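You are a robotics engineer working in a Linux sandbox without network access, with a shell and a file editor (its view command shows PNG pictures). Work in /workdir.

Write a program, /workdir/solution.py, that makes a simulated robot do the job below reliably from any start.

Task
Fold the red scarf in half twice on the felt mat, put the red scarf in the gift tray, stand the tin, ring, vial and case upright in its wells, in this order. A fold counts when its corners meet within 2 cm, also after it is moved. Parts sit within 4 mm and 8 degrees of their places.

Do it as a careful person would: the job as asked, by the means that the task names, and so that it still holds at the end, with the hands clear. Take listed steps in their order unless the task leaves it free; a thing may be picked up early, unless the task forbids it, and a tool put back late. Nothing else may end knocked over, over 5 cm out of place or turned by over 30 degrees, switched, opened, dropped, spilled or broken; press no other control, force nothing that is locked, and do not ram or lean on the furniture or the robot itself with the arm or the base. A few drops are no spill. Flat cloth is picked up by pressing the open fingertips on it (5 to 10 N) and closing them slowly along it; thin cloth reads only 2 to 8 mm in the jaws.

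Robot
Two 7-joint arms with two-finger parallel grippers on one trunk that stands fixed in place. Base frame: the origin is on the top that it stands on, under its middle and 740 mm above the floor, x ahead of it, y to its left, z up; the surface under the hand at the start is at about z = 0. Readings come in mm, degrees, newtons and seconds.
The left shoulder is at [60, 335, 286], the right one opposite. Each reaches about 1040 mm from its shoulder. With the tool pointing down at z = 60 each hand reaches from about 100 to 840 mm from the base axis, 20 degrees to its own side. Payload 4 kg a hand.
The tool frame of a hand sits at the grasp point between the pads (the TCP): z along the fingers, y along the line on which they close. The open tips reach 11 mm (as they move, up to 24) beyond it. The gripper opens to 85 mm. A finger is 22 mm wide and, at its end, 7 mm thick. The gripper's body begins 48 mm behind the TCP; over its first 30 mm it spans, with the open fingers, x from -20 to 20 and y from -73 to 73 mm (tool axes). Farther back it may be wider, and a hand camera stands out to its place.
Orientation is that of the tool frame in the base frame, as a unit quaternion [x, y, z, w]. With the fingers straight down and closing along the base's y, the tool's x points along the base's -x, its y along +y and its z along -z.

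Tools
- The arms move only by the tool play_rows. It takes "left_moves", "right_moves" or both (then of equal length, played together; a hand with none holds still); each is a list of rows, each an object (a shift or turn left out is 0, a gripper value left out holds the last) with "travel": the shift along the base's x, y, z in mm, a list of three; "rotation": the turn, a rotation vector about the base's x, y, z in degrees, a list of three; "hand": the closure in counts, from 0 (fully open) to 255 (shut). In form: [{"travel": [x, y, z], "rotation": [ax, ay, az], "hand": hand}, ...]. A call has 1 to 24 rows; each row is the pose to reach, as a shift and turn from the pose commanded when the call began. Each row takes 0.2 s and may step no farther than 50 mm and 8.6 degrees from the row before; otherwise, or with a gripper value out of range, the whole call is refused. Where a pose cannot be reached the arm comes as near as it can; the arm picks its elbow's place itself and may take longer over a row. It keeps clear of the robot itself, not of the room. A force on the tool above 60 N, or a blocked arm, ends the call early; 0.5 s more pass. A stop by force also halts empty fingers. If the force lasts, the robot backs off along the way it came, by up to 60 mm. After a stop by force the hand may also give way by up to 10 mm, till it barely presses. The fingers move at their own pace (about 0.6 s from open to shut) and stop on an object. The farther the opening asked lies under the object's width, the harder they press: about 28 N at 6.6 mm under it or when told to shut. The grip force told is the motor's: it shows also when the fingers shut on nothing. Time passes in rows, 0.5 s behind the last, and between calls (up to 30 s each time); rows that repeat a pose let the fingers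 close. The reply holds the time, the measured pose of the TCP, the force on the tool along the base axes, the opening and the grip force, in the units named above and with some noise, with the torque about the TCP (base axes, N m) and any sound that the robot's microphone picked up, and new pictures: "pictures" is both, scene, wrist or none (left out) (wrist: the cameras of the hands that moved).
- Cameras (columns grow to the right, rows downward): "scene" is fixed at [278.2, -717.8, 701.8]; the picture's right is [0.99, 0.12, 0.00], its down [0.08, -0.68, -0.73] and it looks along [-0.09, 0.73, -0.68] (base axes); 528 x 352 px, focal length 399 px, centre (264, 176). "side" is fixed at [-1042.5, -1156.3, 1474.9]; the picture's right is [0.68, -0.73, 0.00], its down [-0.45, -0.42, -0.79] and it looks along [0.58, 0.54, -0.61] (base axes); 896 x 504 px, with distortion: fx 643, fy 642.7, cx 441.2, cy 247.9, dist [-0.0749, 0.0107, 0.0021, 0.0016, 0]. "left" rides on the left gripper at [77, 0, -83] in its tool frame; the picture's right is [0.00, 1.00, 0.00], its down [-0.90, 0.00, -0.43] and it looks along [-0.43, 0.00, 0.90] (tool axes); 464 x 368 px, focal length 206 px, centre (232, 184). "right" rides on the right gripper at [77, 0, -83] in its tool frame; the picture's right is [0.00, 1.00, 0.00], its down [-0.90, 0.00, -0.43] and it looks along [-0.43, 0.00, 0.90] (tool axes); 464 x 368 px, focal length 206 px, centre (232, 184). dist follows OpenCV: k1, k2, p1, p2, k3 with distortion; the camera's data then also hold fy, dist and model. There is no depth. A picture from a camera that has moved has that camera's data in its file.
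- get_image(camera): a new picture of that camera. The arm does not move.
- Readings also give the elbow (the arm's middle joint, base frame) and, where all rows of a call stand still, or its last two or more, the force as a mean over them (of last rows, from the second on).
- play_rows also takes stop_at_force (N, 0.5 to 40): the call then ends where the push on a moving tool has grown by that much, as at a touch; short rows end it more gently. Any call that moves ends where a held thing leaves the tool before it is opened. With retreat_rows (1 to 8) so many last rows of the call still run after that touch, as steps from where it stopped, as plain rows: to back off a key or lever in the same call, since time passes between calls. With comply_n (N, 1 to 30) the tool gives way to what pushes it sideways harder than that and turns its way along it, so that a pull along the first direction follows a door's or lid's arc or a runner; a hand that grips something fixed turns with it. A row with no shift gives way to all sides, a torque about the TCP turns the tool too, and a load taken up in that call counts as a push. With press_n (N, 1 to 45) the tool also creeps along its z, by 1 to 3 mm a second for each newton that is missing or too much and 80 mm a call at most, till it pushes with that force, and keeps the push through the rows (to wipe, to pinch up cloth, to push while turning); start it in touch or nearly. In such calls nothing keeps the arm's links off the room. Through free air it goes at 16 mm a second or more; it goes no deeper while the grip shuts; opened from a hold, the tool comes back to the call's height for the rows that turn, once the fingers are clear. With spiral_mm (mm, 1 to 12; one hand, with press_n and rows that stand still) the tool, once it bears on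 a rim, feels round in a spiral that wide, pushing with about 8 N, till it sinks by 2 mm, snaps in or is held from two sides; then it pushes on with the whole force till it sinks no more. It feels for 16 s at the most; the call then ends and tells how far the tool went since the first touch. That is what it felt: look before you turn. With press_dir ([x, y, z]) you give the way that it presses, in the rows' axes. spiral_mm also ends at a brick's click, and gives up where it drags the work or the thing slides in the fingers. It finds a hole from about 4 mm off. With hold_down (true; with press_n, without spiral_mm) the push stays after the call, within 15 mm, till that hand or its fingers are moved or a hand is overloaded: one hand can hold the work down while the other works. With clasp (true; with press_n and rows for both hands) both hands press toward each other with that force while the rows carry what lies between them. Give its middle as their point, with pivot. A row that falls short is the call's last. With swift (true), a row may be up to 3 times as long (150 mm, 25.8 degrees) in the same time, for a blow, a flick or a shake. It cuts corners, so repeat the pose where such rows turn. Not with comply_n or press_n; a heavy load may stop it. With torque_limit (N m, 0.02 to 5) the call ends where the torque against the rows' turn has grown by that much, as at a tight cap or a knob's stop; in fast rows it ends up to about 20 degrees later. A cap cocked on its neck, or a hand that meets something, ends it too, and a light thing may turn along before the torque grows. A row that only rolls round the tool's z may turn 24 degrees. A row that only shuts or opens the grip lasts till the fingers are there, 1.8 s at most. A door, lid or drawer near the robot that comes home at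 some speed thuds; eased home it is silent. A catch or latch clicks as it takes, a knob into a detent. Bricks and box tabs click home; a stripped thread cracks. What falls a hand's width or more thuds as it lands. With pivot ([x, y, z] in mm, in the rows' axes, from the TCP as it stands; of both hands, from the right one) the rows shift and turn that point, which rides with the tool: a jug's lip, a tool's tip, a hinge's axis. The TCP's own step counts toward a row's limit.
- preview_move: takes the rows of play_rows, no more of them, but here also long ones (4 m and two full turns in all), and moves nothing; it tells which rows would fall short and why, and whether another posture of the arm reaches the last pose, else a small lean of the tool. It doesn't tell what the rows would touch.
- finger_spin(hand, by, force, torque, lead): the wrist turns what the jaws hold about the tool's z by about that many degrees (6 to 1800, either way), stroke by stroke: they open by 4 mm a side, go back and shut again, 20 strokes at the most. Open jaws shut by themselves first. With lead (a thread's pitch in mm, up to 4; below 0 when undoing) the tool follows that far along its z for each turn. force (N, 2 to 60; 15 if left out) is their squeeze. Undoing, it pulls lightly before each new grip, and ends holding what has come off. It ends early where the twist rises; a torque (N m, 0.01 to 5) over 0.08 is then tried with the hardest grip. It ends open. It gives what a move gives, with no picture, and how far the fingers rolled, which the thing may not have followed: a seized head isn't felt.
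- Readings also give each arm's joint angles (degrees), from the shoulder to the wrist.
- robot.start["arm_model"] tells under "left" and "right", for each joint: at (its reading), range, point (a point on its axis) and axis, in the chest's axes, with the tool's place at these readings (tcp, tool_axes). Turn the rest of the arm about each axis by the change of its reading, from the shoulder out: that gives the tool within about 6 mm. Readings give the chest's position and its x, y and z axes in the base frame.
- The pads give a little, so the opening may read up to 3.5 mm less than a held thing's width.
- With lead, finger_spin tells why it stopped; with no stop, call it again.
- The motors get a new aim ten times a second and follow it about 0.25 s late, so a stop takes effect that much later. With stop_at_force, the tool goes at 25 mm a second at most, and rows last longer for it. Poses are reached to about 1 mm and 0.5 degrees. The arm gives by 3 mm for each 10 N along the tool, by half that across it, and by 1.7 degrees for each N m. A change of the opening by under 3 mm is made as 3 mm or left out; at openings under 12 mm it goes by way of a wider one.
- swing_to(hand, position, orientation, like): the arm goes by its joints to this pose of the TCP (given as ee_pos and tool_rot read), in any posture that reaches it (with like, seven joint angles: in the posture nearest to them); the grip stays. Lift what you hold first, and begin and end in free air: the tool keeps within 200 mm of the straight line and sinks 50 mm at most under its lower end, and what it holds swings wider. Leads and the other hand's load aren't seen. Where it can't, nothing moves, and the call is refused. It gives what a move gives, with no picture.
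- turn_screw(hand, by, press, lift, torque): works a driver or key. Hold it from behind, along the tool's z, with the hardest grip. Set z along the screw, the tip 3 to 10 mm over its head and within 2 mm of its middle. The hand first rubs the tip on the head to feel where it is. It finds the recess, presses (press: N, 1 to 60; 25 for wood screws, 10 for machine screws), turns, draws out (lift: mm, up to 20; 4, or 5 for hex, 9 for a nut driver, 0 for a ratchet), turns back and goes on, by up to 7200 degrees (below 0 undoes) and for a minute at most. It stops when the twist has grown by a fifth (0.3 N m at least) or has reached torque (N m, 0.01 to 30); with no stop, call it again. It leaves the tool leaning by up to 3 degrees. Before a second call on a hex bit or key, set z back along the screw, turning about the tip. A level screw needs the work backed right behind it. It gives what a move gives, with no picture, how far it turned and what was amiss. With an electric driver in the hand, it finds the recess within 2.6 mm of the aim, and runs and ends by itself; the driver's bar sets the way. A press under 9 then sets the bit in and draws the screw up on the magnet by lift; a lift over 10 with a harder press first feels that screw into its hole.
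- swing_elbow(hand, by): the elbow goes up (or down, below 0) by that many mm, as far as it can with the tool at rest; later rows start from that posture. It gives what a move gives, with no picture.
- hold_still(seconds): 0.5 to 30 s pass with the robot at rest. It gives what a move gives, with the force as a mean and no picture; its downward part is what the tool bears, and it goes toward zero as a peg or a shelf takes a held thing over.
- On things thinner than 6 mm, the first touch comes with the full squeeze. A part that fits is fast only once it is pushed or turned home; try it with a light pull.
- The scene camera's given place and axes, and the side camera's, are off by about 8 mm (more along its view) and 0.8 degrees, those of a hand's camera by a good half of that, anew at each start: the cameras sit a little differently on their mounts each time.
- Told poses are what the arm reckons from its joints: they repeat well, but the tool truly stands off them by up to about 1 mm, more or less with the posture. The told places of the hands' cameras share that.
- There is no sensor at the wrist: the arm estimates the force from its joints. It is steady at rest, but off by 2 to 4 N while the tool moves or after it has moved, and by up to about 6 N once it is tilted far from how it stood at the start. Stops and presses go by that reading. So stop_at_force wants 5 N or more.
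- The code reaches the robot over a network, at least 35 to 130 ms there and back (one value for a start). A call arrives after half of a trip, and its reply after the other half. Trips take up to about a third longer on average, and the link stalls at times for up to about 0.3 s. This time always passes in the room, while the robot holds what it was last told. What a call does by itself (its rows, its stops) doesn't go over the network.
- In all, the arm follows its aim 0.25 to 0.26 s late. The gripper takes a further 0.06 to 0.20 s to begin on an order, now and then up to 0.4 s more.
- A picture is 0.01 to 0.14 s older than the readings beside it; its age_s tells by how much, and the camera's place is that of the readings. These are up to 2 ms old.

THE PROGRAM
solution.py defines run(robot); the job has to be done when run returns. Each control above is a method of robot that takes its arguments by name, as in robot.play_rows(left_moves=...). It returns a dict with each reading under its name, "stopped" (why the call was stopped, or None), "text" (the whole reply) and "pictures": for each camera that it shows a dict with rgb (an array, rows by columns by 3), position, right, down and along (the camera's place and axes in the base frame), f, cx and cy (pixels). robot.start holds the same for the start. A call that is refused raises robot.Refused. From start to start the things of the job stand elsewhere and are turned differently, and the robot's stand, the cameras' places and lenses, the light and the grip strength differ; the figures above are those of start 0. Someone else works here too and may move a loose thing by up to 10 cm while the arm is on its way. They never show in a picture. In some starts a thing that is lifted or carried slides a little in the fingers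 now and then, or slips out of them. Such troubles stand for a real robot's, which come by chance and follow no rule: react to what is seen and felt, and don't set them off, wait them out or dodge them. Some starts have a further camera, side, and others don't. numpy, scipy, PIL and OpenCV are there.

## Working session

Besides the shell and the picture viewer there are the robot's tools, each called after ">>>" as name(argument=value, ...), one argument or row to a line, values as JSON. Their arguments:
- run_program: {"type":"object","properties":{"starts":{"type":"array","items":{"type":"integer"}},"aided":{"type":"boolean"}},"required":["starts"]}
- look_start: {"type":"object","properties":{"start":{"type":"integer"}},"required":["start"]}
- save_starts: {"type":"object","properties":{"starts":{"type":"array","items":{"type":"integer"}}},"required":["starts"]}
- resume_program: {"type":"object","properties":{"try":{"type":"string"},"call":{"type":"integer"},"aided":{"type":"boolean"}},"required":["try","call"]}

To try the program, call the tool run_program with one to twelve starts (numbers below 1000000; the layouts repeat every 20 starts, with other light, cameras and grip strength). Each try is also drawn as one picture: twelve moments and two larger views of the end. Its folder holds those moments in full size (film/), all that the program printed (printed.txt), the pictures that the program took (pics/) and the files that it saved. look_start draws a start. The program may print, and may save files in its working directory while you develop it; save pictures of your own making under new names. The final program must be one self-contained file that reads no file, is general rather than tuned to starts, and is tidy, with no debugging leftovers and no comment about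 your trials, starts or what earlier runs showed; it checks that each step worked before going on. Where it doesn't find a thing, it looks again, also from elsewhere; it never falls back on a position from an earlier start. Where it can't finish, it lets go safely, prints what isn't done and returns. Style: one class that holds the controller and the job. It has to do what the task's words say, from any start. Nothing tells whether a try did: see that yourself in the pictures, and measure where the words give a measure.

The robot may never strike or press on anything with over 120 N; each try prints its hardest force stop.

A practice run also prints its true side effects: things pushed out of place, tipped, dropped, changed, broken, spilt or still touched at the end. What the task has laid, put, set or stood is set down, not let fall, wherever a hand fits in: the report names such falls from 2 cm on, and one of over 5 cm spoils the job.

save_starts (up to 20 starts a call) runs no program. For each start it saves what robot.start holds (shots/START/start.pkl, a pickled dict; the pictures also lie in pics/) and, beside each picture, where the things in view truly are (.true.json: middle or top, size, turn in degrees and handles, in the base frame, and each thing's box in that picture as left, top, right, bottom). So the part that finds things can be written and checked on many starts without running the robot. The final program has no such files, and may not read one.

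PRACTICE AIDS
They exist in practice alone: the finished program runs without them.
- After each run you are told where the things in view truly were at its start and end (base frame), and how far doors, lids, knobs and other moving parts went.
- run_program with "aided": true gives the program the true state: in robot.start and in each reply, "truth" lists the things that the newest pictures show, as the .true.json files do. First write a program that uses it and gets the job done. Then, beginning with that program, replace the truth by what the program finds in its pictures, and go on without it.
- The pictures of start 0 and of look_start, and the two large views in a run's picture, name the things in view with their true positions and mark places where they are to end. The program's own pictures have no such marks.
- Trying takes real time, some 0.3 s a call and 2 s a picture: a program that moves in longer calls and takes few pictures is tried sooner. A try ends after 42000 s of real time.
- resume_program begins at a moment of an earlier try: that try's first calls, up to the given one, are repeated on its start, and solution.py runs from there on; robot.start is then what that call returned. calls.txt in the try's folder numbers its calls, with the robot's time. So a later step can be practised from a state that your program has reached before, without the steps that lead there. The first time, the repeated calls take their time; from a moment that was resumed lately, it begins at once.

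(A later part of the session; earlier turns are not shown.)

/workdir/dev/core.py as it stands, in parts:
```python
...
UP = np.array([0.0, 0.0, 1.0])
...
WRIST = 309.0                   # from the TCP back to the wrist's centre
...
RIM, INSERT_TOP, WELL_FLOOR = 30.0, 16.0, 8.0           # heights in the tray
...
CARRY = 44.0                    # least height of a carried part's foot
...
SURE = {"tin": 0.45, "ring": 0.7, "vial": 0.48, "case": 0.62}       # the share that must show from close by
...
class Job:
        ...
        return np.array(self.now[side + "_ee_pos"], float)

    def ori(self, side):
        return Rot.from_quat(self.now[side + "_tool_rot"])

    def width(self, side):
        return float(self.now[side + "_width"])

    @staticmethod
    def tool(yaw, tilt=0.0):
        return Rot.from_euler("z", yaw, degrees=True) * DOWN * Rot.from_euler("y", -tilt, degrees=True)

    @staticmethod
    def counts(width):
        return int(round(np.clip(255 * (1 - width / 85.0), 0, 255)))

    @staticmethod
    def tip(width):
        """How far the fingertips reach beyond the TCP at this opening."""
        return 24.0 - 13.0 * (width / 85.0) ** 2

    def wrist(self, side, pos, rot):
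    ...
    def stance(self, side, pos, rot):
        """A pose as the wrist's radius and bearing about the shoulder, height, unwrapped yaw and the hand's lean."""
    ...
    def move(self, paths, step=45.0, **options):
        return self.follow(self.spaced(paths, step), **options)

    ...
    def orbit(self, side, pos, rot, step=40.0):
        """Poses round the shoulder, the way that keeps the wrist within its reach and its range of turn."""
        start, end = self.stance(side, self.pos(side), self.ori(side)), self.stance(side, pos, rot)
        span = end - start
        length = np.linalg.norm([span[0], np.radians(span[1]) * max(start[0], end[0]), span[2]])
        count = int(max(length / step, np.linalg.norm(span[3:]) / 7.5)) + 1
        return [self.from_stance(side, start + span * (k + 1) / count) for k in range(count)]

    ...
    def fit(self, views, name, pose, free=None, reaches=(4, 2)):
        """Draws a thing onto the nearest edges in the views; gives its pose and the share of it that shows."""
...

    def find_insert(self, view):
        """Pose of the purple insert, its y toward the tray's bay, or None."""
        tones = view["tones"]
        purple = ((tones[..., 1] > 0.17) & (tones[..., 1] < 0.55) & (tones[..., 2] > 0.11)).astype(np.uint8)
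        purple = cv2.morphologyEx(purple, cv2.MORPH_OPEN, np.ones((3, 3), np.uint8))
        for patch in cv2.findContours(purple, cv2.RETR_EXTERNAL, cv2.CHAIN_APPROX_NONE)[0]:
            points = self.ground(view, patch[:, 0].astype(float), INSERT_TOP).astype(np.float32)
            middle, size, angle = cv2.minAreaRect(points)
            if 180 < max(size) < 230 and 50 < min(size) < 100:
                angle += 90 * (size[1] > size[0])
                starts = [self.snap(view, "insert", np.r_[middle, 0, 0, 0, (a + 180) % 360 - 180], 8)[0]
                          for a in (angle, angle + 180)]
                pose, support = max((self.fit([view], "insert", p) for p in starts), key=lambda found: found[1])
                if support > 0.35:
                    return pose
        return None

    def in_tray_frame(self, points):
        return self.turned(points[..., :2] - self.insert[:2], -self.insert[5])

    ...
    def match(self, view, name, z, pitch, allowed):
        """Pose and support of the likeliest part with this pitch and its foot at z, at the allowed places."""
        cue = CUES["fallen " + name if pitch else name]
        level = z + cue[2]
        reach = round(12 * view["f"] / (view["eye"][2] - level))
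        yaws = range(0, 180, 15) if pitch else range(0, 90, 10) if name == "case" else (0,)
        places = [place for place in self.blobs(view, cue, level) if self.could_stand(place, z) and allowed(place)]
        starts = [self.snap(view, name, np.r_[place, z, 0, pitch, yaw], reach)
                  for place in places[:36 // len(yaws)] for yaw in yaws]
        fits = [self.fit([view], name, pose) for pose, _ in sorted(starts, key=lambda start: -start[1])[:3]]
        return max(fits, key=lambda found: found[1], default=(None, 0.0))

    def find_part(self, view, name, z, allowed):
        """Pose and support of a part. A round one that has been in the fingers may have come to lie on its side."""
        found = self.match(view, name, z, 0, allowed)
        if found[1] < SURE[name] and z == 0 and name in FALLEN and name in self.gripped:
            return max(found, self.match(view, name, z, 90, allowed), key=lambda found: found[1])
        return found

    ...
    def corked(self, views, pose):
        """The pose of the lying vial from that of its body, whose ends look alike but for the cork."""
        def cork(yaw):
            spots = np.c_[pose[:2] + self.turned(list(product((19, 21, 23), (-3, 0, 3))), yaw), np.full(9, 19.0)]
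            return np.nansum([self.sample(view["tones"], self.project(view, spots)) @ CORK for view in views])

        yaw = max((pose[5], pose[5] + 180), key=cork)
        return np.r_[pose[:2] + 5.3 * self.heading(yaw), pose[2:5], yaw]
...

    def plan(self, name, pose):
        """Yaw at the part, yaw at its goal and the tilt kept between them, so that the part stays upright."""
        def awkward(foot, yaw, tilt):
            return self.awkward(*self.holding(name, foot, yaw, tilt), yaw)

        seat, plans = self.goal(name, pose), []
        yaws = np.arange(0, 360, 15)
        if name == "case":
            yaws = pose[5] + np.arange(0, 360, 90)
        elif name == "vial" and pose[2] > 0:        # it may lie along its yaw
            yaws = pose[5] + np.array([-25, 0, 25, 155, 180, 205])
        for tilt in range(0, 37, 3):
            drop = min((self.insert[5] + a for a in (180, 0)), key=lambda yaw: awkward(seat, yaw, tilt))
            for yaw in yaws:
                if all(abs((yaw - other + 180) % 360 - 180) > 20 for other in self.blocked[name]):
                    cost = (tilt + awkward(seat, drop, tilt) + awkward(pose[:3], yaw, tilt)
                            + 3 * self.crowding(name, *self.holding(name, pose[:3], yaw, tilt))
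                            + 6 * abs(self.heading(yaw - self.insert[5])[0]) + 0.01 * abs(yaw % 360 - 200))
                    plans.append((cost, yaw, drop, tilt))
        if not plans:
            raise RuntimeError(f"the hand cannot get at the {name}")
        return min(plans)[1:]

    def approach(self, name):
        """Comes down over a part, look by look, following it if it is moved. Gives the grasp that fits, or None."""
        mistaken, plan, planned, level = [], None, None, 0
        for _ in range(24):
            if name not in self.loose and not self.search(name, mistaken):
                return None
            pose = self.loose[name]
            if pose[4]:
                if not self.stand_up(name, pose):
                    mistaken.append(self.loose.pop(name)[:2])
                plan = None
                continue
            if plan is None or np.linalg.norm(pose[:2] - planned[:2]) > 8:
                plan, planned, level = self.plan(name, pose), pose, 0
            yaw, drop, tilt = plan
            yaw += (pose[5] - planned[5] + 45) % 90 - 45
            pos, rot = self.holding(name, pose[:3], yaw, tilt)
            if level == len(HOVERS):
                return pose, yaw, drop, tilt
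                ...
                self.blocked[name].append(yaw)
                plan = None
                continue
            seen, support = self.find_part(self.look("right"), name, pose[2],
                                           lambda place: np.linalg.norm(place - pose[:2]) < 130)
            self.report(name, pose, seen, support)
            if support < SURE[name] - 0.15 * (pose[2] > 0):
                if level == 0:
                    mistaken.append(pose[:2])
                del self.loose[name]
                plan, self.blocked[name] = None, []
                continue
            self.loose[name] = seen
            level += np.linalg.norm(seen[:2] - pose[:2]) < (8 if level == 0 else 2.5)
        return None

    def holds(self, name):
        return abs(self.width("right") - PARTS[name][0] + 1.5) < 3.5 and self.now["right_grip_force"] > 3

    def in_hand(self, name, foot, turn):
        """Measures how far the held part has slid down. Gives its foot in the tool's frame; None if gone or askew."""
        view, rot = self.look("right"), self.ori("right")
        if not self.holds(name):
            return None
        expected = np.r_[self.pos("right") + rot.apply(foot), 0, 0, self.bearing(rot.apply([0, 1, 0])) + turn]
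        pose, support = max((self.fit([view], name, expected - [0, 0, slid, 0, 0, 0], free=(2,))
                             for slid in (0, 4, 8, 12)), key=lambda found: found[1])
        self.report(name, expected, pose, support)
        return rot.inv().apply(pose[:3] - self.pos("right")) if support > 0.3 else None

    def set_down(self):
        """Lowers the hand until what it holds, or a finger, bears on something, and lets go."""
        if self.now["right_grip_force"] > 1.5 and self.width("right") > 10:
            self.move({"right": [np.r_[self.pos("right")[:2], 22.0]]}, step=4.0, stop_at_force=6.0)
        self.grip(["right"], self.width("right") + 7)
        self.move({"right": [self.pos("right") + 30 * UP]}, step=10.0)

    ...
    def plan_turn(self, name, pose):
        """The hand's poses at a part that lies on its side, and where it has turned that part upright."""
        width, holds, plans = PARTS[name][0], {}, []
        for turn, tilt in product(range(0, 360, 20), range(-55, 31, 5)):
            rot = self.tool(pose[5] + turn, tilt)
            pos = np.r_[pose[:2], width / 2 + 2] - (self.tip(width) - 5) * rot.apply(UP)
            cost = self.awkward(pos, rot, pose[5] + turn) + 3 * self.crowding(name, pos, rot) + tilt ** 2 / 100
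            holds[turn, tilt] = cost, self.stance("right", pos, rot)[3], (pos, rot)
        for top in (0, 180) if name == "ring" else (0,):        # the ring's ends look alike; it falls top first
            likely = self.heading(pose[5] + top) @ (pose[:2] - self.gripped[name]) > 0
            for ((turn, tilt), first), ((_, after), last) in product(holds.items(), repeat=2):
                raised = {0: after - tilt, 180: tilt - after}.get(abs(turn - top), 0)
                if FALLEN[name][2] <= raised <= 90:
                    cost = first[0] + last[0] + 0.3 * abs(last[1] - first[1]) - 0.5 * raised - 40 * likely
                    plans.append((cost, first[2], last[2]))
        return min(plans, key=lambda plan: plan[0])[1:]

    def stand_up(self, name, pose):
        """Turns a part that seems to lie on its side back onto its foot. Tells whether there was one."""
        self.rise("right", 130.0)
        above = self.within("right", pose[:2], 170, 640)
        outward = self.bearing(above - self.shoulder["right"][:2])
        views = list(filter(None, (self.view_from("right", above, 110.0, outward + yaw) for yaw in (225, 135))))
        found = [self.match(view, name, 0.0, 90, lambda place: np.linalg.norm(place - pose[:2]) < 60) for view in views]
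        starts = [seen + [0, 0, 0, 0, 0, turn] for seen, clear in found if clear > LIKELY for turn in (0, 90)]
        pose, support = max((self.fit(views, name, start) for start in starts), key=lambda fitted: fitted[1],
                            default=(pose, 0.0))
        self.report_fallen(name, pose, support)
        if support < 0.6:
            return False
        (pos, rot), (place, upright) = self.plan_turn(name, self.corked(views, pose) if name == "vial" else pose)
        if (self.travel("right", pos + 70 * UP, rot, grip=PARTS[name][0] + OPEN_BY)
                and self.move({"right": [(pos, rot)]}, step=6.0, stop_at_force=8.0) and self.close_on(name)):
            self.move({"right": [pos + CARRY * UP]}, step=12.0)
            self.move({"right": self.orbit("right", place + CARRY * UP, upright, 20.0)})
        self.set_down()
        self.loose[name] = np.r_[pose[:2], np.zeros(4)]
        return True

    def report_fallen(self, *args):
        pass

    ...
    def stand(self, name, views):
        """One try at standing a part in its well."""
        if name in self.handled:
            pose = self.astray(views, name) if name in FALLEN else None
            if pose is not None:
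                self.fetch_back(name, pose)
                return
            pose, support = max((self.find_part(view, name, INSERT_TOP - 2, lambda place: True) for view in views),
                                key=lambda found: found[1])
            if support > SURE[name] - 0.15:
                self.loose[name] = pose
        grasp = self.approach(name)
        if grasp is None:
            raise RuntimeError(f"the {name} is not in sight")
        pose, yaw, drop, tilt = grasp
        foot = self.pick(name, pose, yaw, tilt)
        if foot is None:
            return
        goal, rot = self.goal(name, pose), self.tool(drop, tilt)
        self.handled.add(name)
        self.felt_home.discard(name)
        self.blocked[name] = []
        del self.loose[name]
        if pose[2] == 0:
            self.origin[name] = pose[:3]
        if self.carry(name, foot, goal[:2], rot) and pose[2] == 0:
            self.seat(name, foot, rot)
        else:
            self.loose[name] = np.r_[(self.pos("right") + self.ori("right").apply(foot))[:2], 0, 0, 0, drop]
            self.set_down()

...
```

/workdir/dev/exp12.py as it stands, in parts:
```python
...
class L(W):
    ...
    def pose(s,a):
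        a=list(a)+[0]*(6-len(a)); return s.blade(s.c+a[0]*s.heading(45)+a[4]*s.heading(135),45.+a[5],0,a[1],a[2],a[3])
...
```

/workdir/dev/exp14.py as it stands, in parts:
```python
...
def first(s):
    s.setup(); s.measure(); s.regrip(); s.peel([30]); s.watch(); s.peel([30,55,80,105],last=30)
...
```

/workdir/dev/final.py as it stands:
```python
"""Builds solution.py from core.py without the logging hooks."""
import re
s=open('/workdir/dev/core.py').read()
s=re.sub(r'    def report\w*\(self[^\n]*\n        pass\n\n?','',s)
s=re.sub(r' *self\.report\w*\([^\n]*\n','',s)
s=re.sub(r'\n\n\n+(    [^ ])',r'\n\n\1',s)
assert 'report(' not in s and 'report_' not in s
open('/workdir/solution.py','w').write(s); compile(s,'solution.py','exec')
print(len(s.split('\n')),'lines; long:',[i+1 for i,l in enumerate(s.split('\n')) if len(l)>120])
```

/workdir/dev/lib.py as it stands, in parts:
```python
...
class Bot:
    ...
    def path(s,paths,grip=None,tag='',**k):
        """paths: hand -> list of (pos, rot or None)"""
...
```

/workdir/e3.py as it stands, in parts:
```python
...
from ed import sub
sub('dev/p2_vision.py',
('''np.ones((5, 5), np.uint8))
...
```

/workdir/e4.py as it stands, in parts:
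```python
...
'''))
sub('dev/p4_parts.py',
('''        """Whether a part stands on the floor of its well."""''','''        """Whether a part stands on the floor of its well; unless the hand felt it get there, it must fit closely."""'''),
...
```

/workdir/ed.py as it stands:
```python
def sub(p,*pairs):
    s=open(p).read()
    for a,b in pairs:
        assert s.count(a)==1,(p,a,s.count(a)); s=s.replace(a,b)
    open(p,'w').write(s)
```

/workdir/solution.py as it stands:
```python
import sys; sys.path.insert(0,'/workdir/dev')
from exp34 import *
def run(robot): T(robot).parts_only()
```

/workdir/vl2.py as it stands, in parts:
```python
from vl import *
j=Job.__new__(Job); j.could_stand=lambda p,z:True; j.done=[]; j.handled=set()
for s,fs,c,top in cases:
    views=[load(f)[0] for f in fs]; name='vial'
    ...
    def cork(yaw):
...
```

```bash
cd /workdir; cat > e5.py <<'E'
import sys; sys.path[:0]=['/workdir','/workdir/dev']
from ed import sub
sub('dev/p4_parts.py',
('''    def plan(self, name, pose):''','''    def failures(self, name, yaw):
        """How often the hand has failed to get at a part with about this yaw."""
        return sum(abs((yaw - other + 180) % 360 - 180) <= 20 for other in self.blocked[name])

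    def plan(self, name, pose):'''),
('''                if all(abs((yaw - other + 180) % 360 - 180) > 20 for other in self.blocked[name]):''','''                if not self.failures(name, yaw):'''),
('''            holds[turn, tilt] = cost, self.stance("right", pos, rot)[3], (pos, rot)
''','''            x, y = self.in_tray_frame(pos - WRIST * rot.apply(UP))
            if abs(tilt) > 35:                                  # a low wrist keeps to the table round the tray
                cost += max(0, x - 380, -200 - y)
            holds[turn, tilt] = cost, self.stance("right", pos, rot)[3], (pos, rot)
'''),
('''                    plans.append((cost, first[2], last[2]))
''','''                    plans.append((cost + 100 * self.failures(name, first[1]), first[2], last[2]))
'''),
('''        """Turns a part that seems to lie on its side back onto its foot. Tells whether there was one."""
''','''        """Looks at a part that seems to lie on its side and turns it onto its foot. Tells whether there was one."""
        def close(place):
            return np.linalg.norm(place - pose[:2]) < 60

'''),
('''        found = [self.match(view, name, 0.0, 90, lambda place: np.linalg.norm(place - pose[:2]) < 60) for view in views]
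''','''        found = [self.match(view, name, 0.0, 90, close) for view in views]
'''),
('''        pose, support = max((self.fit(views, name, start) for start in starts), key=lambda fitted: fitted[1],
                            default=(pose, 0.0))
        self.report_fallen(name, pose, support)
        if support < 0.6:
            return False
        (pos, rot), (place, upright) = self.plan_turn(name, self.corked(views, pose) if name == "vial" else pose)
''','''        lying, support = self.clearest(self.fit(views, name, start) for start in starts)
        self.report_fallen(name, pose if lying is None else lying, support)
        if support < 0.6:
            self.loose[name], support = self.clearest(self.match(view, name, 0.0, 0, close) for view in views)
            return support > SURE[name]
        (pos, rot), (place, upright) = self.plan_turn(name, self.corked(views, lying) if name == "vial" else lying)
        self.blocked[name].append(self.stance("right", pos, rot)[3])
'''),
('''            self.move({"right": [pos + CARRY * UP]}, step=12.0)
            self.move({"right": self.orbit("right", place + CARRY * UP, upright, 20.0)})
        self.set_down()
        self.loose[name] = np.r_[pose[:2], np.zeros(4)]
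''','''            self.blocked[name] = []
            self.move({"right": [pos + CARRY * UP]}, step=12.0)
            self.move({"right": self.orbit("right", place + CARRY * UP, upright, 20.0)})
        self.set_down()
        self.loose[name] = np.r_[lying[:2], np.zeros(4)]
'''),
('''                    mistaken.append(self.loose.pop(name)[:2])
''','''                    mistaken.append(pose[:2])
                    del self.loose[name]
'''),
('''        pose, support = max((self.fit([view], name, expected - [0, 0, slid, 0, 0, 0], free=(2,))
                             for slid in (0, 4, 8, 12)), key=lambda found: found[1])
''','''        pose, support = self.clearest(self.fit([view], name, expected - [0, 0, slid, 0, 0, 0], free=(2,))
                                      for slid in (0, 4, 8, 12))
'''),
('''            pose, support = max((self.find_part(view, name, INSERT_TOP - 2, lambda place: True) for view in views),
                                key=lambda found: found[1])
''','''            pose, support = self.clearest(self.find_part(view, name, INSERT_TOP - 2, self.in_tray) for view in views)
'''))
sub('dev/p2_vision.py',
('''    def find_insert(self, view):''','''    @staticmethod
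    def clearest(finds):
        """Of poses with their support, the one with the most; no pose and no support if there is none."""
        return max(finds, key=lambda found: found[1], default=(None, 0.0))

    def find_insert(self, view):'''),
('''max((self.fit([view], "insert", p) for p in starts), key=lambda found: found[1])''','''self.clearest(self.fit([view], "insert", p) for p in starts)'''),
('''        fits = [self.fit([view], name, pose) for pose, _ in sorted(starts, key=lambda start: -start[1])[:3]]
        return max(fits, key=lambda found: found[1], default=(None, 0.0))
''','''        starts.sort(key=lambda start: -start[1])
        return self.clearest(self.fit([view], name, pose) for pose, _ in starts[:3])
'''),
('''max(found, self.match(view, name, z, 90, allowed), key=lambda found: found[1])''','''self.clearest([found, self.match(view, name, z, 90, allowed)])'''))
E
python3 e5.py; python3 dev/build.py; sed -n '/def plan_turn/,/def report_fallen/p' dev/core.py; python3 dev/final.py; python3 -m pyflakes solution.py 2>&1 | head; python3 vl2.py; cat dev/p3_cloth.py
```

```text
    def plan_turn(self, name, pose):
        """The hand's poses at a part that lies on its side, and where it has turned that part upright."""
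        width, holds, plans = PARTS[name][0], {}, []
        for turn, tilt in product(range(0, 360, 20), range(-55, 31, 5)):
            rot = self.tool(pose[5] + turn, tilt)
            pos = np.r_[pose[:2], width / 2 + 2] - (self.tip(width) - 5) * rot.apply(UP)
            cost = self.awkward(pos, rot, pose[5] + turn) + 3 * self.crowding(name, pos, rot) + tilt ** 2 / 100
            x, y = self.in_tray_frame(pos - WRIST * rot.apply(UP))
            if abs(tilt) > 35:                                  # a low wrist keeps to the table round the tray
                cost += max(0, x - 380, -200 - y)
            holds[turn, tilt] = cost, self.stance("right", pos, rot)[3], (pos, rot)
        for top in (0, 180) if name == "ring" else (0,):        # the ring's ends look alike; it falls top first
            likely = self.heading(pose[5] + top) @ (pose[:2] - self.gripped[name]) > 0
            for ((turn, tilt), first), ((_, after), last) in product(holds.items(), repeat=2):
                raised = {0: after - tilt, 180: tilt - after}.get(abs(turn - top), 0)
                if FALLEN[name][2] <= raised <= 90:
                    cost = first[0] + last[0] + 0.3 * abs(last[1] - first[1]) - 0.5 * raised - 40 * likely
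                    plans.append((cost + 100 * self.failures(name, first[1]), first[2], last[2]))
        return min(plans, key=lambda plan: plan[0])[1:]

    def stand_up(self, name, pose):
        """Looks at a part that seems to lie on its side and turns it onto its foot. Tells whether there was one."""
        def close(place):
            return np.linalg.norm(place - pose[:2]) < 60

        self.rise("right", 130.0)
        above = self.within("right", pose[:2], 170, 640)
        outward = self.bearing(above - self.shoulder["right"][:2])
        views = list(filter(None, (self.view_from("right", above, 110.0, outward + yaw) for yaw in (225, 135))))
        found = [self.match(view, name, 0.0, 90, close) for view in views]
        starts = [seen + [0, 0, 0, 0, 0, turn] for seen, clear in found if clear > LIKELY for turn in (0, 90)]
        lying, support = self.clearest(self.fit(views, name, start) for start in starts)
        self.report_fallen(name, pose if lying is None else lying, support)
        if support < 0.6:
            self.loose[name], support = self.clearest(self.match(view, name, 0.0, 0, close) for view in views)
            return support > SURE[name]
        (pos, rot), (place, upright) = self.plan_turn(name, self.corked(views, lying) if name == "vial" else lying)
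        self.blocked[name].append(self.stance("right", pos, rot)[3])
        if (self.travel("right", pos + 70 * UP, rot, grip=PARTS[name][0] + OPEN_BY)
                and self.move({"right": [(pos, rot)]}, step=6.0, stop_at_force=8.0) and self.close_on(name)):
            self.blocked[name] = []
            self.move({"right": [pos + CARRY * UP]}, step=12.0)
            self.move({"right": self.orbit("right", place + CARRY * UP, upright, 20.0)})
        self.set_down()
        self.loose[name] = np.r_[lying[:2], np.zeros(4)]
        return True

    def report_fallen(self, *args):
1349 lines; long: []
python3.13: No module named pyflakes
469 [0.91 0.98] 0.94 [0.6 1.8] -1 [0.16 0.12]
472 [0.92 0.97] 0.88 [-1.1 -1.7] 0 [0.17 0.17]
476 [0.74 0.88] 0.81 [ 0.  -0.1] 0 [0.13 0.14]
477 [0.79 1.  ] 0.87 [-2.1  0.4] 0 [0.21 0.25]
478 [0.74 0.97] 0.8 [0.4 1. ] 1 [0.16 0.21]
480 [0.83 0.79] 0.78 [-0.3 -1.4] -7 [0.06 0.2 ]
483 [0.75 0.95] 0.84 [-0. -0.] -1 [0.12 0.17]
    # ------------------------------------------------------------------ finding the work

    def survey(self):
        """Finds the scarf and the tray, and learns from the scarf's hem how each camera sits on its hand."""
        self.grip(SIDES, 0, 0)
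        self.strength = {side: self.now[side + "_grip_force"] for side in SIDES}
        for side in SIDES:
            self.rise(side, 330.0)
        self.grip(SIDES, 85.0)
        for side, sign in SIDES.items():
            if not self.swing(side, *self.leaning(side, [380.0, sign * 270.0, 400.0], 180.0)):
                raise RuntimeError(f"the {side} hand cannot get over the table")
        views = {side: [self.look(side)] for side in SIDES}
        square = self.flat_scarf(views["left"] + views["right"])
        for side, point in (("left", (420, 100)), ("left", (420, 480)), ("right", (420, -100)), ("right", (420, -480))):
            if square is None:
                views[side] += filter(None, [self.view_from(side, point, 400.0, 180.0)])
                square = self.flat_scarf(views[side][-1:])
        if square is None:
            raise RuntimeError("the flat scarf is not in sight")
        self.scarf = {side: square for side in SIDES}
        self.park("right")
        for side in SIDES:
            self.study_scarf(side, views[side])
            self.park(side)
        self.find_tray(self.mounted(views["right"][0], self.mount["right"]))

    def study_scarf(self, side, views):
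        sign = SIDES[side]
        for _ in range(3):
            middle, angle = self.scarf[side][:2], self.scarf[side][2]
            for offset, z, yaw, reach in (((0, 0), 340, 180, 590), ((0, 150), 200, 180 + 90 * sign, 620),
                                          ((110, 160), 140, 180, 660), ((-90, 120), 220, 180 - 90 * sign, 620)):
                point = self.within(side, middle + self.turned([offset[0], sign * offset[1]], angle), 220, reach)
                views = views + list(filter(None, [self.view_from(side, point, z, yaw + angle)]))
            mount, square, error = self.calibrate(views, self.scarf[side])
            if error < 1.5 and len(views) > 2:
                self.mount[side], self.scarf[side] = mount, square
                return
            views, self.scarf[side] = [], square
        raise RuntimeError("the views of the scarf do not agree")

    def find_tray(self, view=None):
        """Finds the insert from above, then measures its wells from two sides."""
        rough = view and self.find_insert(view)
        for point in ((380, -200), (330, -450), (250, -650), (520, -400)):
            if rough is None:
                view = self.view_from("right", point, 380.0, 180.0)
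                rough = view and self.find_insert(view)
        if rough is None:
            raise RuntimeError("the gift tray is not in sight")
        self.insert = rough

    # ------------------------------------------------------------------ handling cloth

    def press(self, rows, force):
        self.rows(rows, press_n=force, press_dir=[0, 0, -1])

    def shut(self, sides):
        """Shuts the jaws on cloth. Jaws that stall on the mat are eased off it until they bite."""
        self.grip(sides, 0)
        for _ in range(4):
            sides = [side for side in sides if self.now[side + "_grip_force"] < 0.7 * self.strength[side]]
            if sides:
                self.rows({side: [{"travel": [0, 0, 2.0], "hand": 255}] * 4 for side in sides})

    def squeeze(self, sides, start, end, force, rows=1):
        """Changes the opening while the fingertips stay pressed on the mat."""
        self.press({side: [{"hand": self.counts(w), "travel": [0, 0, self.tip(w) - self.tip(start)]}
                           for w in np.linspace(start, end, rows + 1)[1:]] for side in sides}, force)

    def ridge(self, side, outward):
        """How deep the hem is notched between the fingers, as it is where the cloth has risen between them."""
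        view = self.look(side)
        along, out = np.meshgrid(np.arange(-36.0, 37.0), np.arange(-5.0, 40.0, 0.5), indexing="ij")
        points = self.pos(side)[:2] + self.turned(np.dstack([out, along]), outward)
        tones = self.sample(view["tones"], self.project(view, np.dstack([points, np.full(out.shape, MAT)])))
        hem, along = np.where((tones[..., 1] > 0.55) & (tones[..., 2] > -0.3), out, -5.0).max(1), along[:, 0]
        beside = np.abs(along) > 20
        return (np.polyval(np.polyfit(along[beside], hem[beside], 1), along) - hem)[np.abs(along) < 8].max()

    def pinch(self, spots, angle):
        """Presses the open fingertips on at each hand's spot by an edge and closes them on a ridge of cloth."""
        empty = list(spots)
        force = float(np.clip(1.45 * np.mean(list(self.strength.values())), 22, 42))    # more would slow the jaws
        for attempt in range(4):
            landing = MAT + 1.3 + self.tip(SPAN)
            turn = {side: self.tool(angle + 180 + 90 * SIDES[side] + BIAS + 2 * attempt) for side in empty}
            if not self.move({side: [(np.r_[spots[side], landing + above], turn[side]) for above in (20, 0)]
                              for side in empty}, grip=SPAN):
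                raise RuntimeError("the fingers cannot get down to the scarf")
            self.press({side: [{}] * 4 for side in empty}, force)
            self.squeeze(empty, SPAN, 15.0, force)
            self.press({side: [{}] * 3 for side in empty}, 8.0)
            risen = [side for side in empty if self.ridge(side, angle + 90 * SIDES[side]) > 1.3 or attempt > 1]
            if risen:       # the fingers come off and land anew, square to the hem, which brings the halves in line
                self.rows({side: [{"travel": [0, 0, 5]}] * 2 for side in risen})
                self.rows({side: [{"rotation": [0, 0, -BIAS]}] for side in risen})
                self.press({side: [{}] * 3 for side in risen}, 8.0)
                self.squeeze(risen, 15.0, 4.5, 8.0)
                self.shut(risen)
            empty = [side for side in empty if side not in risen or self.width(side) < 1.0]
            if not empty:
                return
            for side in empty:      # what has been pushed together is drawn smooth again
                self.squeeze([side], self.width(side), SPAN, 6.0, rows=4)
            self.move({side: [self.pos(side) + 20 * UP] for side in empty})
        raise RuntimeError("the fingers get no hold of the scarf")

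    def carry_cloth(self, paths, step):
        """Moves hands that hold cloth. A stop for a lost load counts only if the jaws are empty too."""
        rows = self.spaced(paths, step)
        for skipped in range(4):
            arrived = self.follow(rows)
            if min(self.width(side) for side in paths) < 0.25:
                raise RuntimeError("the scarf slipped out of the fingers")
            if arrived:
                return
            side = next(iter(paths))
            passed = int(np.argmin([np.linalg.norm(row[side][0] - self.pos(side)) for row in rows]))
            passed = min(passed + skipped, len(rows) - 1)
            rows = self.spaced({side: [row[side] for row in rows[passed:]] for side in paths}, 49.0)
        raise RuntimeError("the hands cannot carry the scarf on")

    def cloth_outline(self, view, z=MAT + 1):
        """The scarf's outline on the level z."""
        contours = cv2.findContours(self.cloth(view), cv2.RETR_EXTERNAL, cv2.CHAIN_APPROX_NONE)[0]
        if not contours or len(contours[0]) < 40:
            raise RuntimeError("the scarf is not where it was laid")
        return self.ground(view, contours[0][:, 0].astype(float), z)

    def cloth_print(self, view):
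        """Points of the white print on the scarf's top layer."""
        inside = cv2.erode(self.cloth(view), np.ones((7, 7), np.uint8)) > 0
        pixels = np.argwhere(inside & (view["tones"][..., 1] < 0.58))[:, ::-1]
        if len(pixels) < 40:
            raise RuntimeError("the scarf is not where it was laid")
        return self.ground(view, pixels.astype(float), MAT + 1)

    @staticmethod
    def corner(outline, signs):
        """Where the outermost edges meet at the corner that points along these signs of x and y."""
        points = outline * signs
        tip = points[points.sum(1).argmax()]
        return points[np.linalg.norm(points - tip, axis=1) < 25].max(0) * signs

    def fold_once(self):
        """Lifts the scarf by the middles of two opposite edges and lays it down halved. Both hands keep hold."""
        middle, angle = self.scarf["left"][:2], self.scarf["left"][2]
        spots = {side: self.scarf[side][:2] + self.turned([0, sign * PINCH], self.scarf[side][2])
                 for side, sign in SIDES.items()}
        for side, sign in SIDES.items():
            if not self.travel(side, np.r_[spots[side], 130.0], self.tool(angle + 180 + 90 * sign)):
                raise RuntimeError("the scarf's edge is out of reach")
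        self.pinch(spots, angle)

        def both(waypoints):
            """Poses of the hands for places of the crease's middle; they lean back, about the crease."""
            paths = {side: [] for side in SIDES}
            for point, z, lean in waypoints:
                turn = Rot.from_rotvec(np.r_[self.heading(angle - 90), 0] * np.radians(lean))
                for side, sign in SIDES.items():
                    place = np.r_[point + self.turned([0, sign * HALF], angle), z - 20] + 20 * turn.apply(UP)
                    paths[side].append((place, turn * self.tool(angle + 180 + 90 * sign)))
            return paths

        hang = middle + self.turned([612.0 - middle[0], np.clip(100.0 - middle[1], -25, 120)], angle)
        self.carry_cloth(both([(middle, 100, 0), (middle, 235, 5), (hang, 235, 28)]), 35.0)
        self.rows({side: [{}] * 5 for side in SIDES})
        back = -self.heading(angle)
        self.carry_cloth(both([(hang + back * run, z, lean) for run, z, lean in GLIDE]), 25.0)
        return hang + back * GLIDE[-1][0], angle

    def fold_again(self, crease, angle):
        """The left hand turns its end of the crease over onto the other one."""
        def at(x, y, z):
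            return np.r_[crease + self.turned([x, y], angle), z]

        self.grip(["right"], 26.0)
        self.move({"right": [at(-5, -HALF, 110)]})
        half = self.turned(self.cloth_outline(self.view_over(at(150, -100, 240), angle)) - crease, -angle)
        if np.ptp(half[:, 0]) > 0.65 * SCARF:
            raise RuntimeError("the first fold has not come out")
        far, near = self.corner(half, (1, 1)), self.corner(half, (1, -1))
        shift = np.clip(self.flip_shift(far, near), -25, 25) + [SHORT, 0]
        self.travel("right", *self.leaning("right", at(110, -HALF - 300, 240), 180.0))
        path = []
        for bearing, elevation, radius, roll in FLIP:
            out, up = radius * self.heading(elevation)
            point = at(*(out * self.heading(bearing) + shift * (90 - bearing) / 180), MAT + 0.5 + up)
            for share in np.linspace(1, 0.75, 6):       # as much of the roll as the wrist can bend for
                rot = (Rot.from_rotvec(np.r_[self.heading(bearing + angle), 0] * np.radians(share * roll))
                       * self.tool(180.0 + angle + bearing - LEAD * self.heading(bearing)[0]))
                joints = self.posture("left", point - 16 * rot.apply(UP), rot)
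                if joints is not None and abs(joints[5]) < 112:
                    break
            path.append((point - 16 * rot.apply(UP), rot))
        self.carry_cloth({"left": path}, 25.0)
        for attempt in range(3):        # a pull on the crease takes up slack and draws the top corner back and outward
            border = self.cloth_print(self.view_over(at(160, -HALF - 60, 170), angle))
            ahead = (self.corner(self.turned(border - crease, -angle), (1, -1)) - near - PRINT) @ [0.6, 0.4]
            self.report_ahead(ahead)
            if attempt and ahead < 6:
                break
            pull = np.clip(ahead, 5, 16) * self.heading(angle)
            self.carry_cloth({"left": [self.pos("left") - np.r_[pull, 0]]}, 4.0)
        self.rows({"left": [{"hand": self.counts(12), "travel": [*self.turned([-5, 0], angle), 0]}] * 2})
        self.move({"left": [self.pos("left") + 12 * UP]}, step=6.0)     # opening wide down here would push the cloth
        self.grip(["left"], 22.0)
        self.move({"left": [self.pos("left") + 60 * UP]}, step=20.0)

    def view_over(self, pos, angle):
        view = self.view_from("right", self.within("right", pos[:2], 250, 660), pos[2], 180.0 + angle)
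        if view is None:
            raise RuntimeError("the right hand cannot get over the scarf to look at it")
        return view

    def flip_shift(self, far, near):
        """How far the arc's end is shifted so that the far corners come down on the near ones."""
        ahead, aside = near[0] - far[0] + 12, far[1] + near[1]
        return 0.8 * ahead, 0.8 * (aside - ahead)

    def crease_ends(self, crease, angle):
        """The two ends of the edge where the first crease lies doubled: by the open side, and by the second crease."""
        self.rise("left", 130.0)
        self.travel("left", *self.leaning("left", np.r_[crease + self.turned([30, 150], angle), 200.0], 90.0 + angle))
        self.rise("right", 130.0)
        view = self.view_over(np.r_[crease + self.turned([50, -110], angle), 160.0], angle)
        x, y = self.turned(self.cloth_outline(view), -angle).T
        if max(np.ptp(x), np.ptp(y)) > 0.62 * SCARF:
            raise RuntimeError("the second fold has not come out")
        edge = y[x < x.min() + 55]
        return {side: self.turned([x[np.abs(y - place) < 20].min() + 3, place], angle)
                for side, place in (("right", edge.min() + 15), ("left", edge.max() - 32))}

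    def gather(self, ends, angle, depth):
        """At each end, one fingertip pins the layers so far in from the edge and the other pushes the edge up to it."""
        def jaws(side, width, above=0.0):
            place = ends[side] + self.turned([depth, 0], angle) - self.heading(angle + ASKEW[side]) * width / 2
            return np.r_[place, MAT + 2.5 + above + lean[side] / 6] - self.tip(width) * turn(side).apply(UP)

        def turn(side):
            return scrape * self.tool(90.0 + angle + ASKEW[side], -SIDES[side] * lean[side])

        scrape = Rot.from_rotvec(np.r_[self.heading(angle - 90), 0] * np.radians(2))        # the outer finger is lower
        lean, span = dict(APART), depth + 14
        while lean["left"] < 40 and self.strain("left", jaws("left", span), turn("left")) > 9:
            lean["left"] += 1
        aside = {side: np.r_[self.turned([0, 40 * SIDES[side]], angle), 0] for side in ends}
        if not (all(self.travel(side, jaws(side, span, 100) + aside[side], turn(side), grip=span) for side in ends)
                and self.move({side: [jaws(side, span, z) for z in (50, 20, 1)] for side in ends}, step=20.0)):
            raise RuntimeError("the hands cannot get at the scarf's crease")
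        self.press({side: [{}] * 4 for side in ends}, 8.0)
        self.press({side: [{"hand": self.counts(w), "travel": (jaws(side, w) - jaws(side, span)).tolist()}
                           for w in np.linspace(span, 7, 8)[1:]] for side in ends}, 8.0)
        self.shut(list(ends))

    def fingertips(self, side):
        return self.pos(side) + self.tip(0) * self.ori(side).apply(UP)

    def take_edge(self, crease, angle):
        """Both hands raise the folded scarf by its creased edge. Gives the hold's middle, bearing and depth."""
        for depth in DEPTHS:
            ends = self.crease_ends(crease, angle)
            self.gather(ends, angle, depth)
            left, right = (self.fingertips(side)[:2] for side in SIDES)
            middle, bearing = (left + right) / 2, self.bearing(left - right) % 360
            self.held = np.linalg.norm(left - right) + 2
            raised = middle + 16 * self.heading(angle)
            if (self.move(self.abreast([(raised, 60, bearing, 0)]), step=20.0)
                    and min(map(self.width, SIDES)) > 0.8 and self.left_behind(angle) < 0.04):
                return raised, bearing, depth
            self.move(self.abreast([(middle, 12, bearing, 0)]), step=20.0)
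            self.release(angle)
        raise RuntimeError("the fingers do not get all layers of the scarf")

    def left_behind(self, angle):
        """The share of the mat behind the right hand's raised edge that is still covered with cloth."""
        view = self.look("right")
        places = self.fingertips("right")[:2] + self.turned(np.mgrid[-50:-14:2, -14:28:2].reshape(2, -1).T, angle)
        tones = self.sample(view["tones"], self.project(view, np.c_[places, np.full(len(places), MAT)]))
        return np.mean((tones[:, 1] > 0.65) & (tones[:, 2] > -0.25))

    def abreast(self, stations):
        """Paths of the hands that hold an edge, for stations of its middle, height, bearing and roll.

        The hands lean apart, and farther where their reach asks.
        """
        paths = {side: [] for side in SIDES}
        for middle, z, bearing, roll in stations:
            along, across = np.r_[self.heading(bearing), 0], np.r_[self.heading(bearing - 90), 0]
            for side, most in (("left", 41), ("right", 33)):
                out = SIDES[side] * along
                tip = np.r_[middle, z] + out * self.held / 2
                tilts, rolls = np.radians(np.mgrid[APART[side]:most, -40:41].reshape(2, -1, 1))
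                backs = np.sin(tilts) * out + np.cos(tilts) * (np.sin(rolls) * across + np.cos(rolls) * UP)
                wrists = tip + (WRIST + self.tip(0)) * backs
                reach = np.linalg.norm(wrists - self.shoulder[side], axis=1)
                room = np.min([np.linalg.norm((wrists - post)[:, :2], axis=1)
                               for post in (self.chest, *self.shoulder.values())], 0)
                cramp = np.max([NEAR - reach, reach - FAR, 200 - room, 0 * reach], 0)
                best = np.argmin(cramp + ((rolls - np.radians(roll)) ** 2 + tilts ** 2)[:, 0] * 30)
                rot = (Rot.from_rotvec(along * rolls[best]) * Rot.from_rotvec(-SIDES[side] * across * tilts[best])
                       * self.tool(bearing))
                paths[side].append((tip - self.tip(0) * rot.apply(UP), rot))
        return paths

    def release(self, angle):
        """Lets go of the edge. The fingers that lie on the scarf stay where they are, and the outer ones open."""
        back = np.r_[-self.heading(angle), 0]
        self.rows({side: [{"hand": self.counts(w), "travel": (back * w / 2).tolist()} for w in (12, 22, 32)]
                   for side in SIDES})
        self.move({side: [self.pos(side) + 25 * UP, self.pos(side) + 70 * UP - 5 * back] for side in SIDES}, step=12.0)

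    def stow_scarf(self, crease, angle):
        """Carries the scarf over, hanging by its creased edge, and draws it into the bay with the hems trailing."""
        middle, bearing, depth = self.take_edge(crease, angle)
        start = middle + 20 * self.heading(angle)
        self.carry_cloth(self.abreast([(start, 120, bearing, 0), (start, LAY[0][1], bearing, 0)]), 25.0)
        ahead, square = self.heading(self.insert[5]), 90.0 + self.insert[5]
        bay = self.insert[:2] + self.turned([0, BAY - 1], self.insert[5])
        way = bay + LAY[0][0] * ahead - start
        self.carry_cloth(self.abreast([(start + way * f, LAY[0][1], bearing + (square - bearing) * f, 0)
                                       for f in np.linspace(0, 1, 9)[1:]]), 30.0)
        self.rows({side: [{}] * 4 for side in SIDES})
        self.carry_cloth(self.abreast([(bay + max(run, depth - 97) * ahead, z, square, roll)
                                       for run, z, roll in LAY[1:]]), 18.0)
        self.release(self.insert[5])
        self.rise("left", 150.0)
        self.park("left")
        outline = self.in_tray_frame(self.cloth_outline(self.view_over(np.r_[bay, 220.0], 0.0), 8.0))
        self.report_bay(*outline.T)
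        if np.abs(outline - [0, BAY]).max() > 118:
            raise RuntimeError("the scarf does not lie inside the tray's bay")
        self.pat(self.insert[:2] + self.turned(self.corner(outline, (1, -1)) + [-24, 20], self.insert[5]))

    def pat(self, place):
        """Presses the scarf's open corner down, where the hems may have curled up."""
        _, rot = self.leaning("right", np.r_[place, MAT + self.tip(14)], 90.0 + self.insert[5])
        inward = self.turned([-1, 1], self.insert[5])
        path = [(np.r_[place + run * inward, z] - self.tip(14) * rot.apply(UP), rot)
                for run, z in ((10, 70), (10, 34), (0, 14), (0, 8))]
        if self.travel("right", *path[0], grip=14.0):
            for _ in range(2):
                if self.move({"right": path[1:]}, step=12.0):
                    self.press({"right": [{}] * 12}, 6.0)
                self.move({"right": [self.pos("right") + 20 * UP]}, step=10.0)
        self.rise("right", 130.0)

    def report_bay(self, x, y):
        pass

    def report_ahead(self, x):
        pass
```

```bash
cd /workdir; grep -n "squeeze" dev/p*.py; grep -o "def [a-z_]*" dev/core.py | sort | uniq -d; wc -l dev/p*.py solution.py
```

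```text
dev/p3_cloth.py:67:    def squeeze(self, sides, start, end, force, rows=1):
dev/p3_cloth.py:93:            self.squeeze(empty, SPAN, 15.0, force)
dev/p3_cloth.py:100:                self.squeeze(risen, 15.0, 4.5, 8.0)
dev/p3_cloth.py:106:                self.squeeze([side], self.width(side), SPAN, 6.0, rows=4)
dev/p4_parts.py:176:    def squeeze(self, width):
dev/p4_parts.py:181:        self.squeeze(PARTS[name][0])
dev/p4_parts.py:293:        self.squeeze(min(PARTS[name][:2]))
def awkward
def misfit
def squeeze
    95 dev/p0_head.py
   188 dev/p1_motion.py
   355 dev/p2_vision.py
   354 dev/p3_cloth.py
   373 dev/p4_parts.py
    11 dev/pin.py
  1348 solution.py
  2724 total
```

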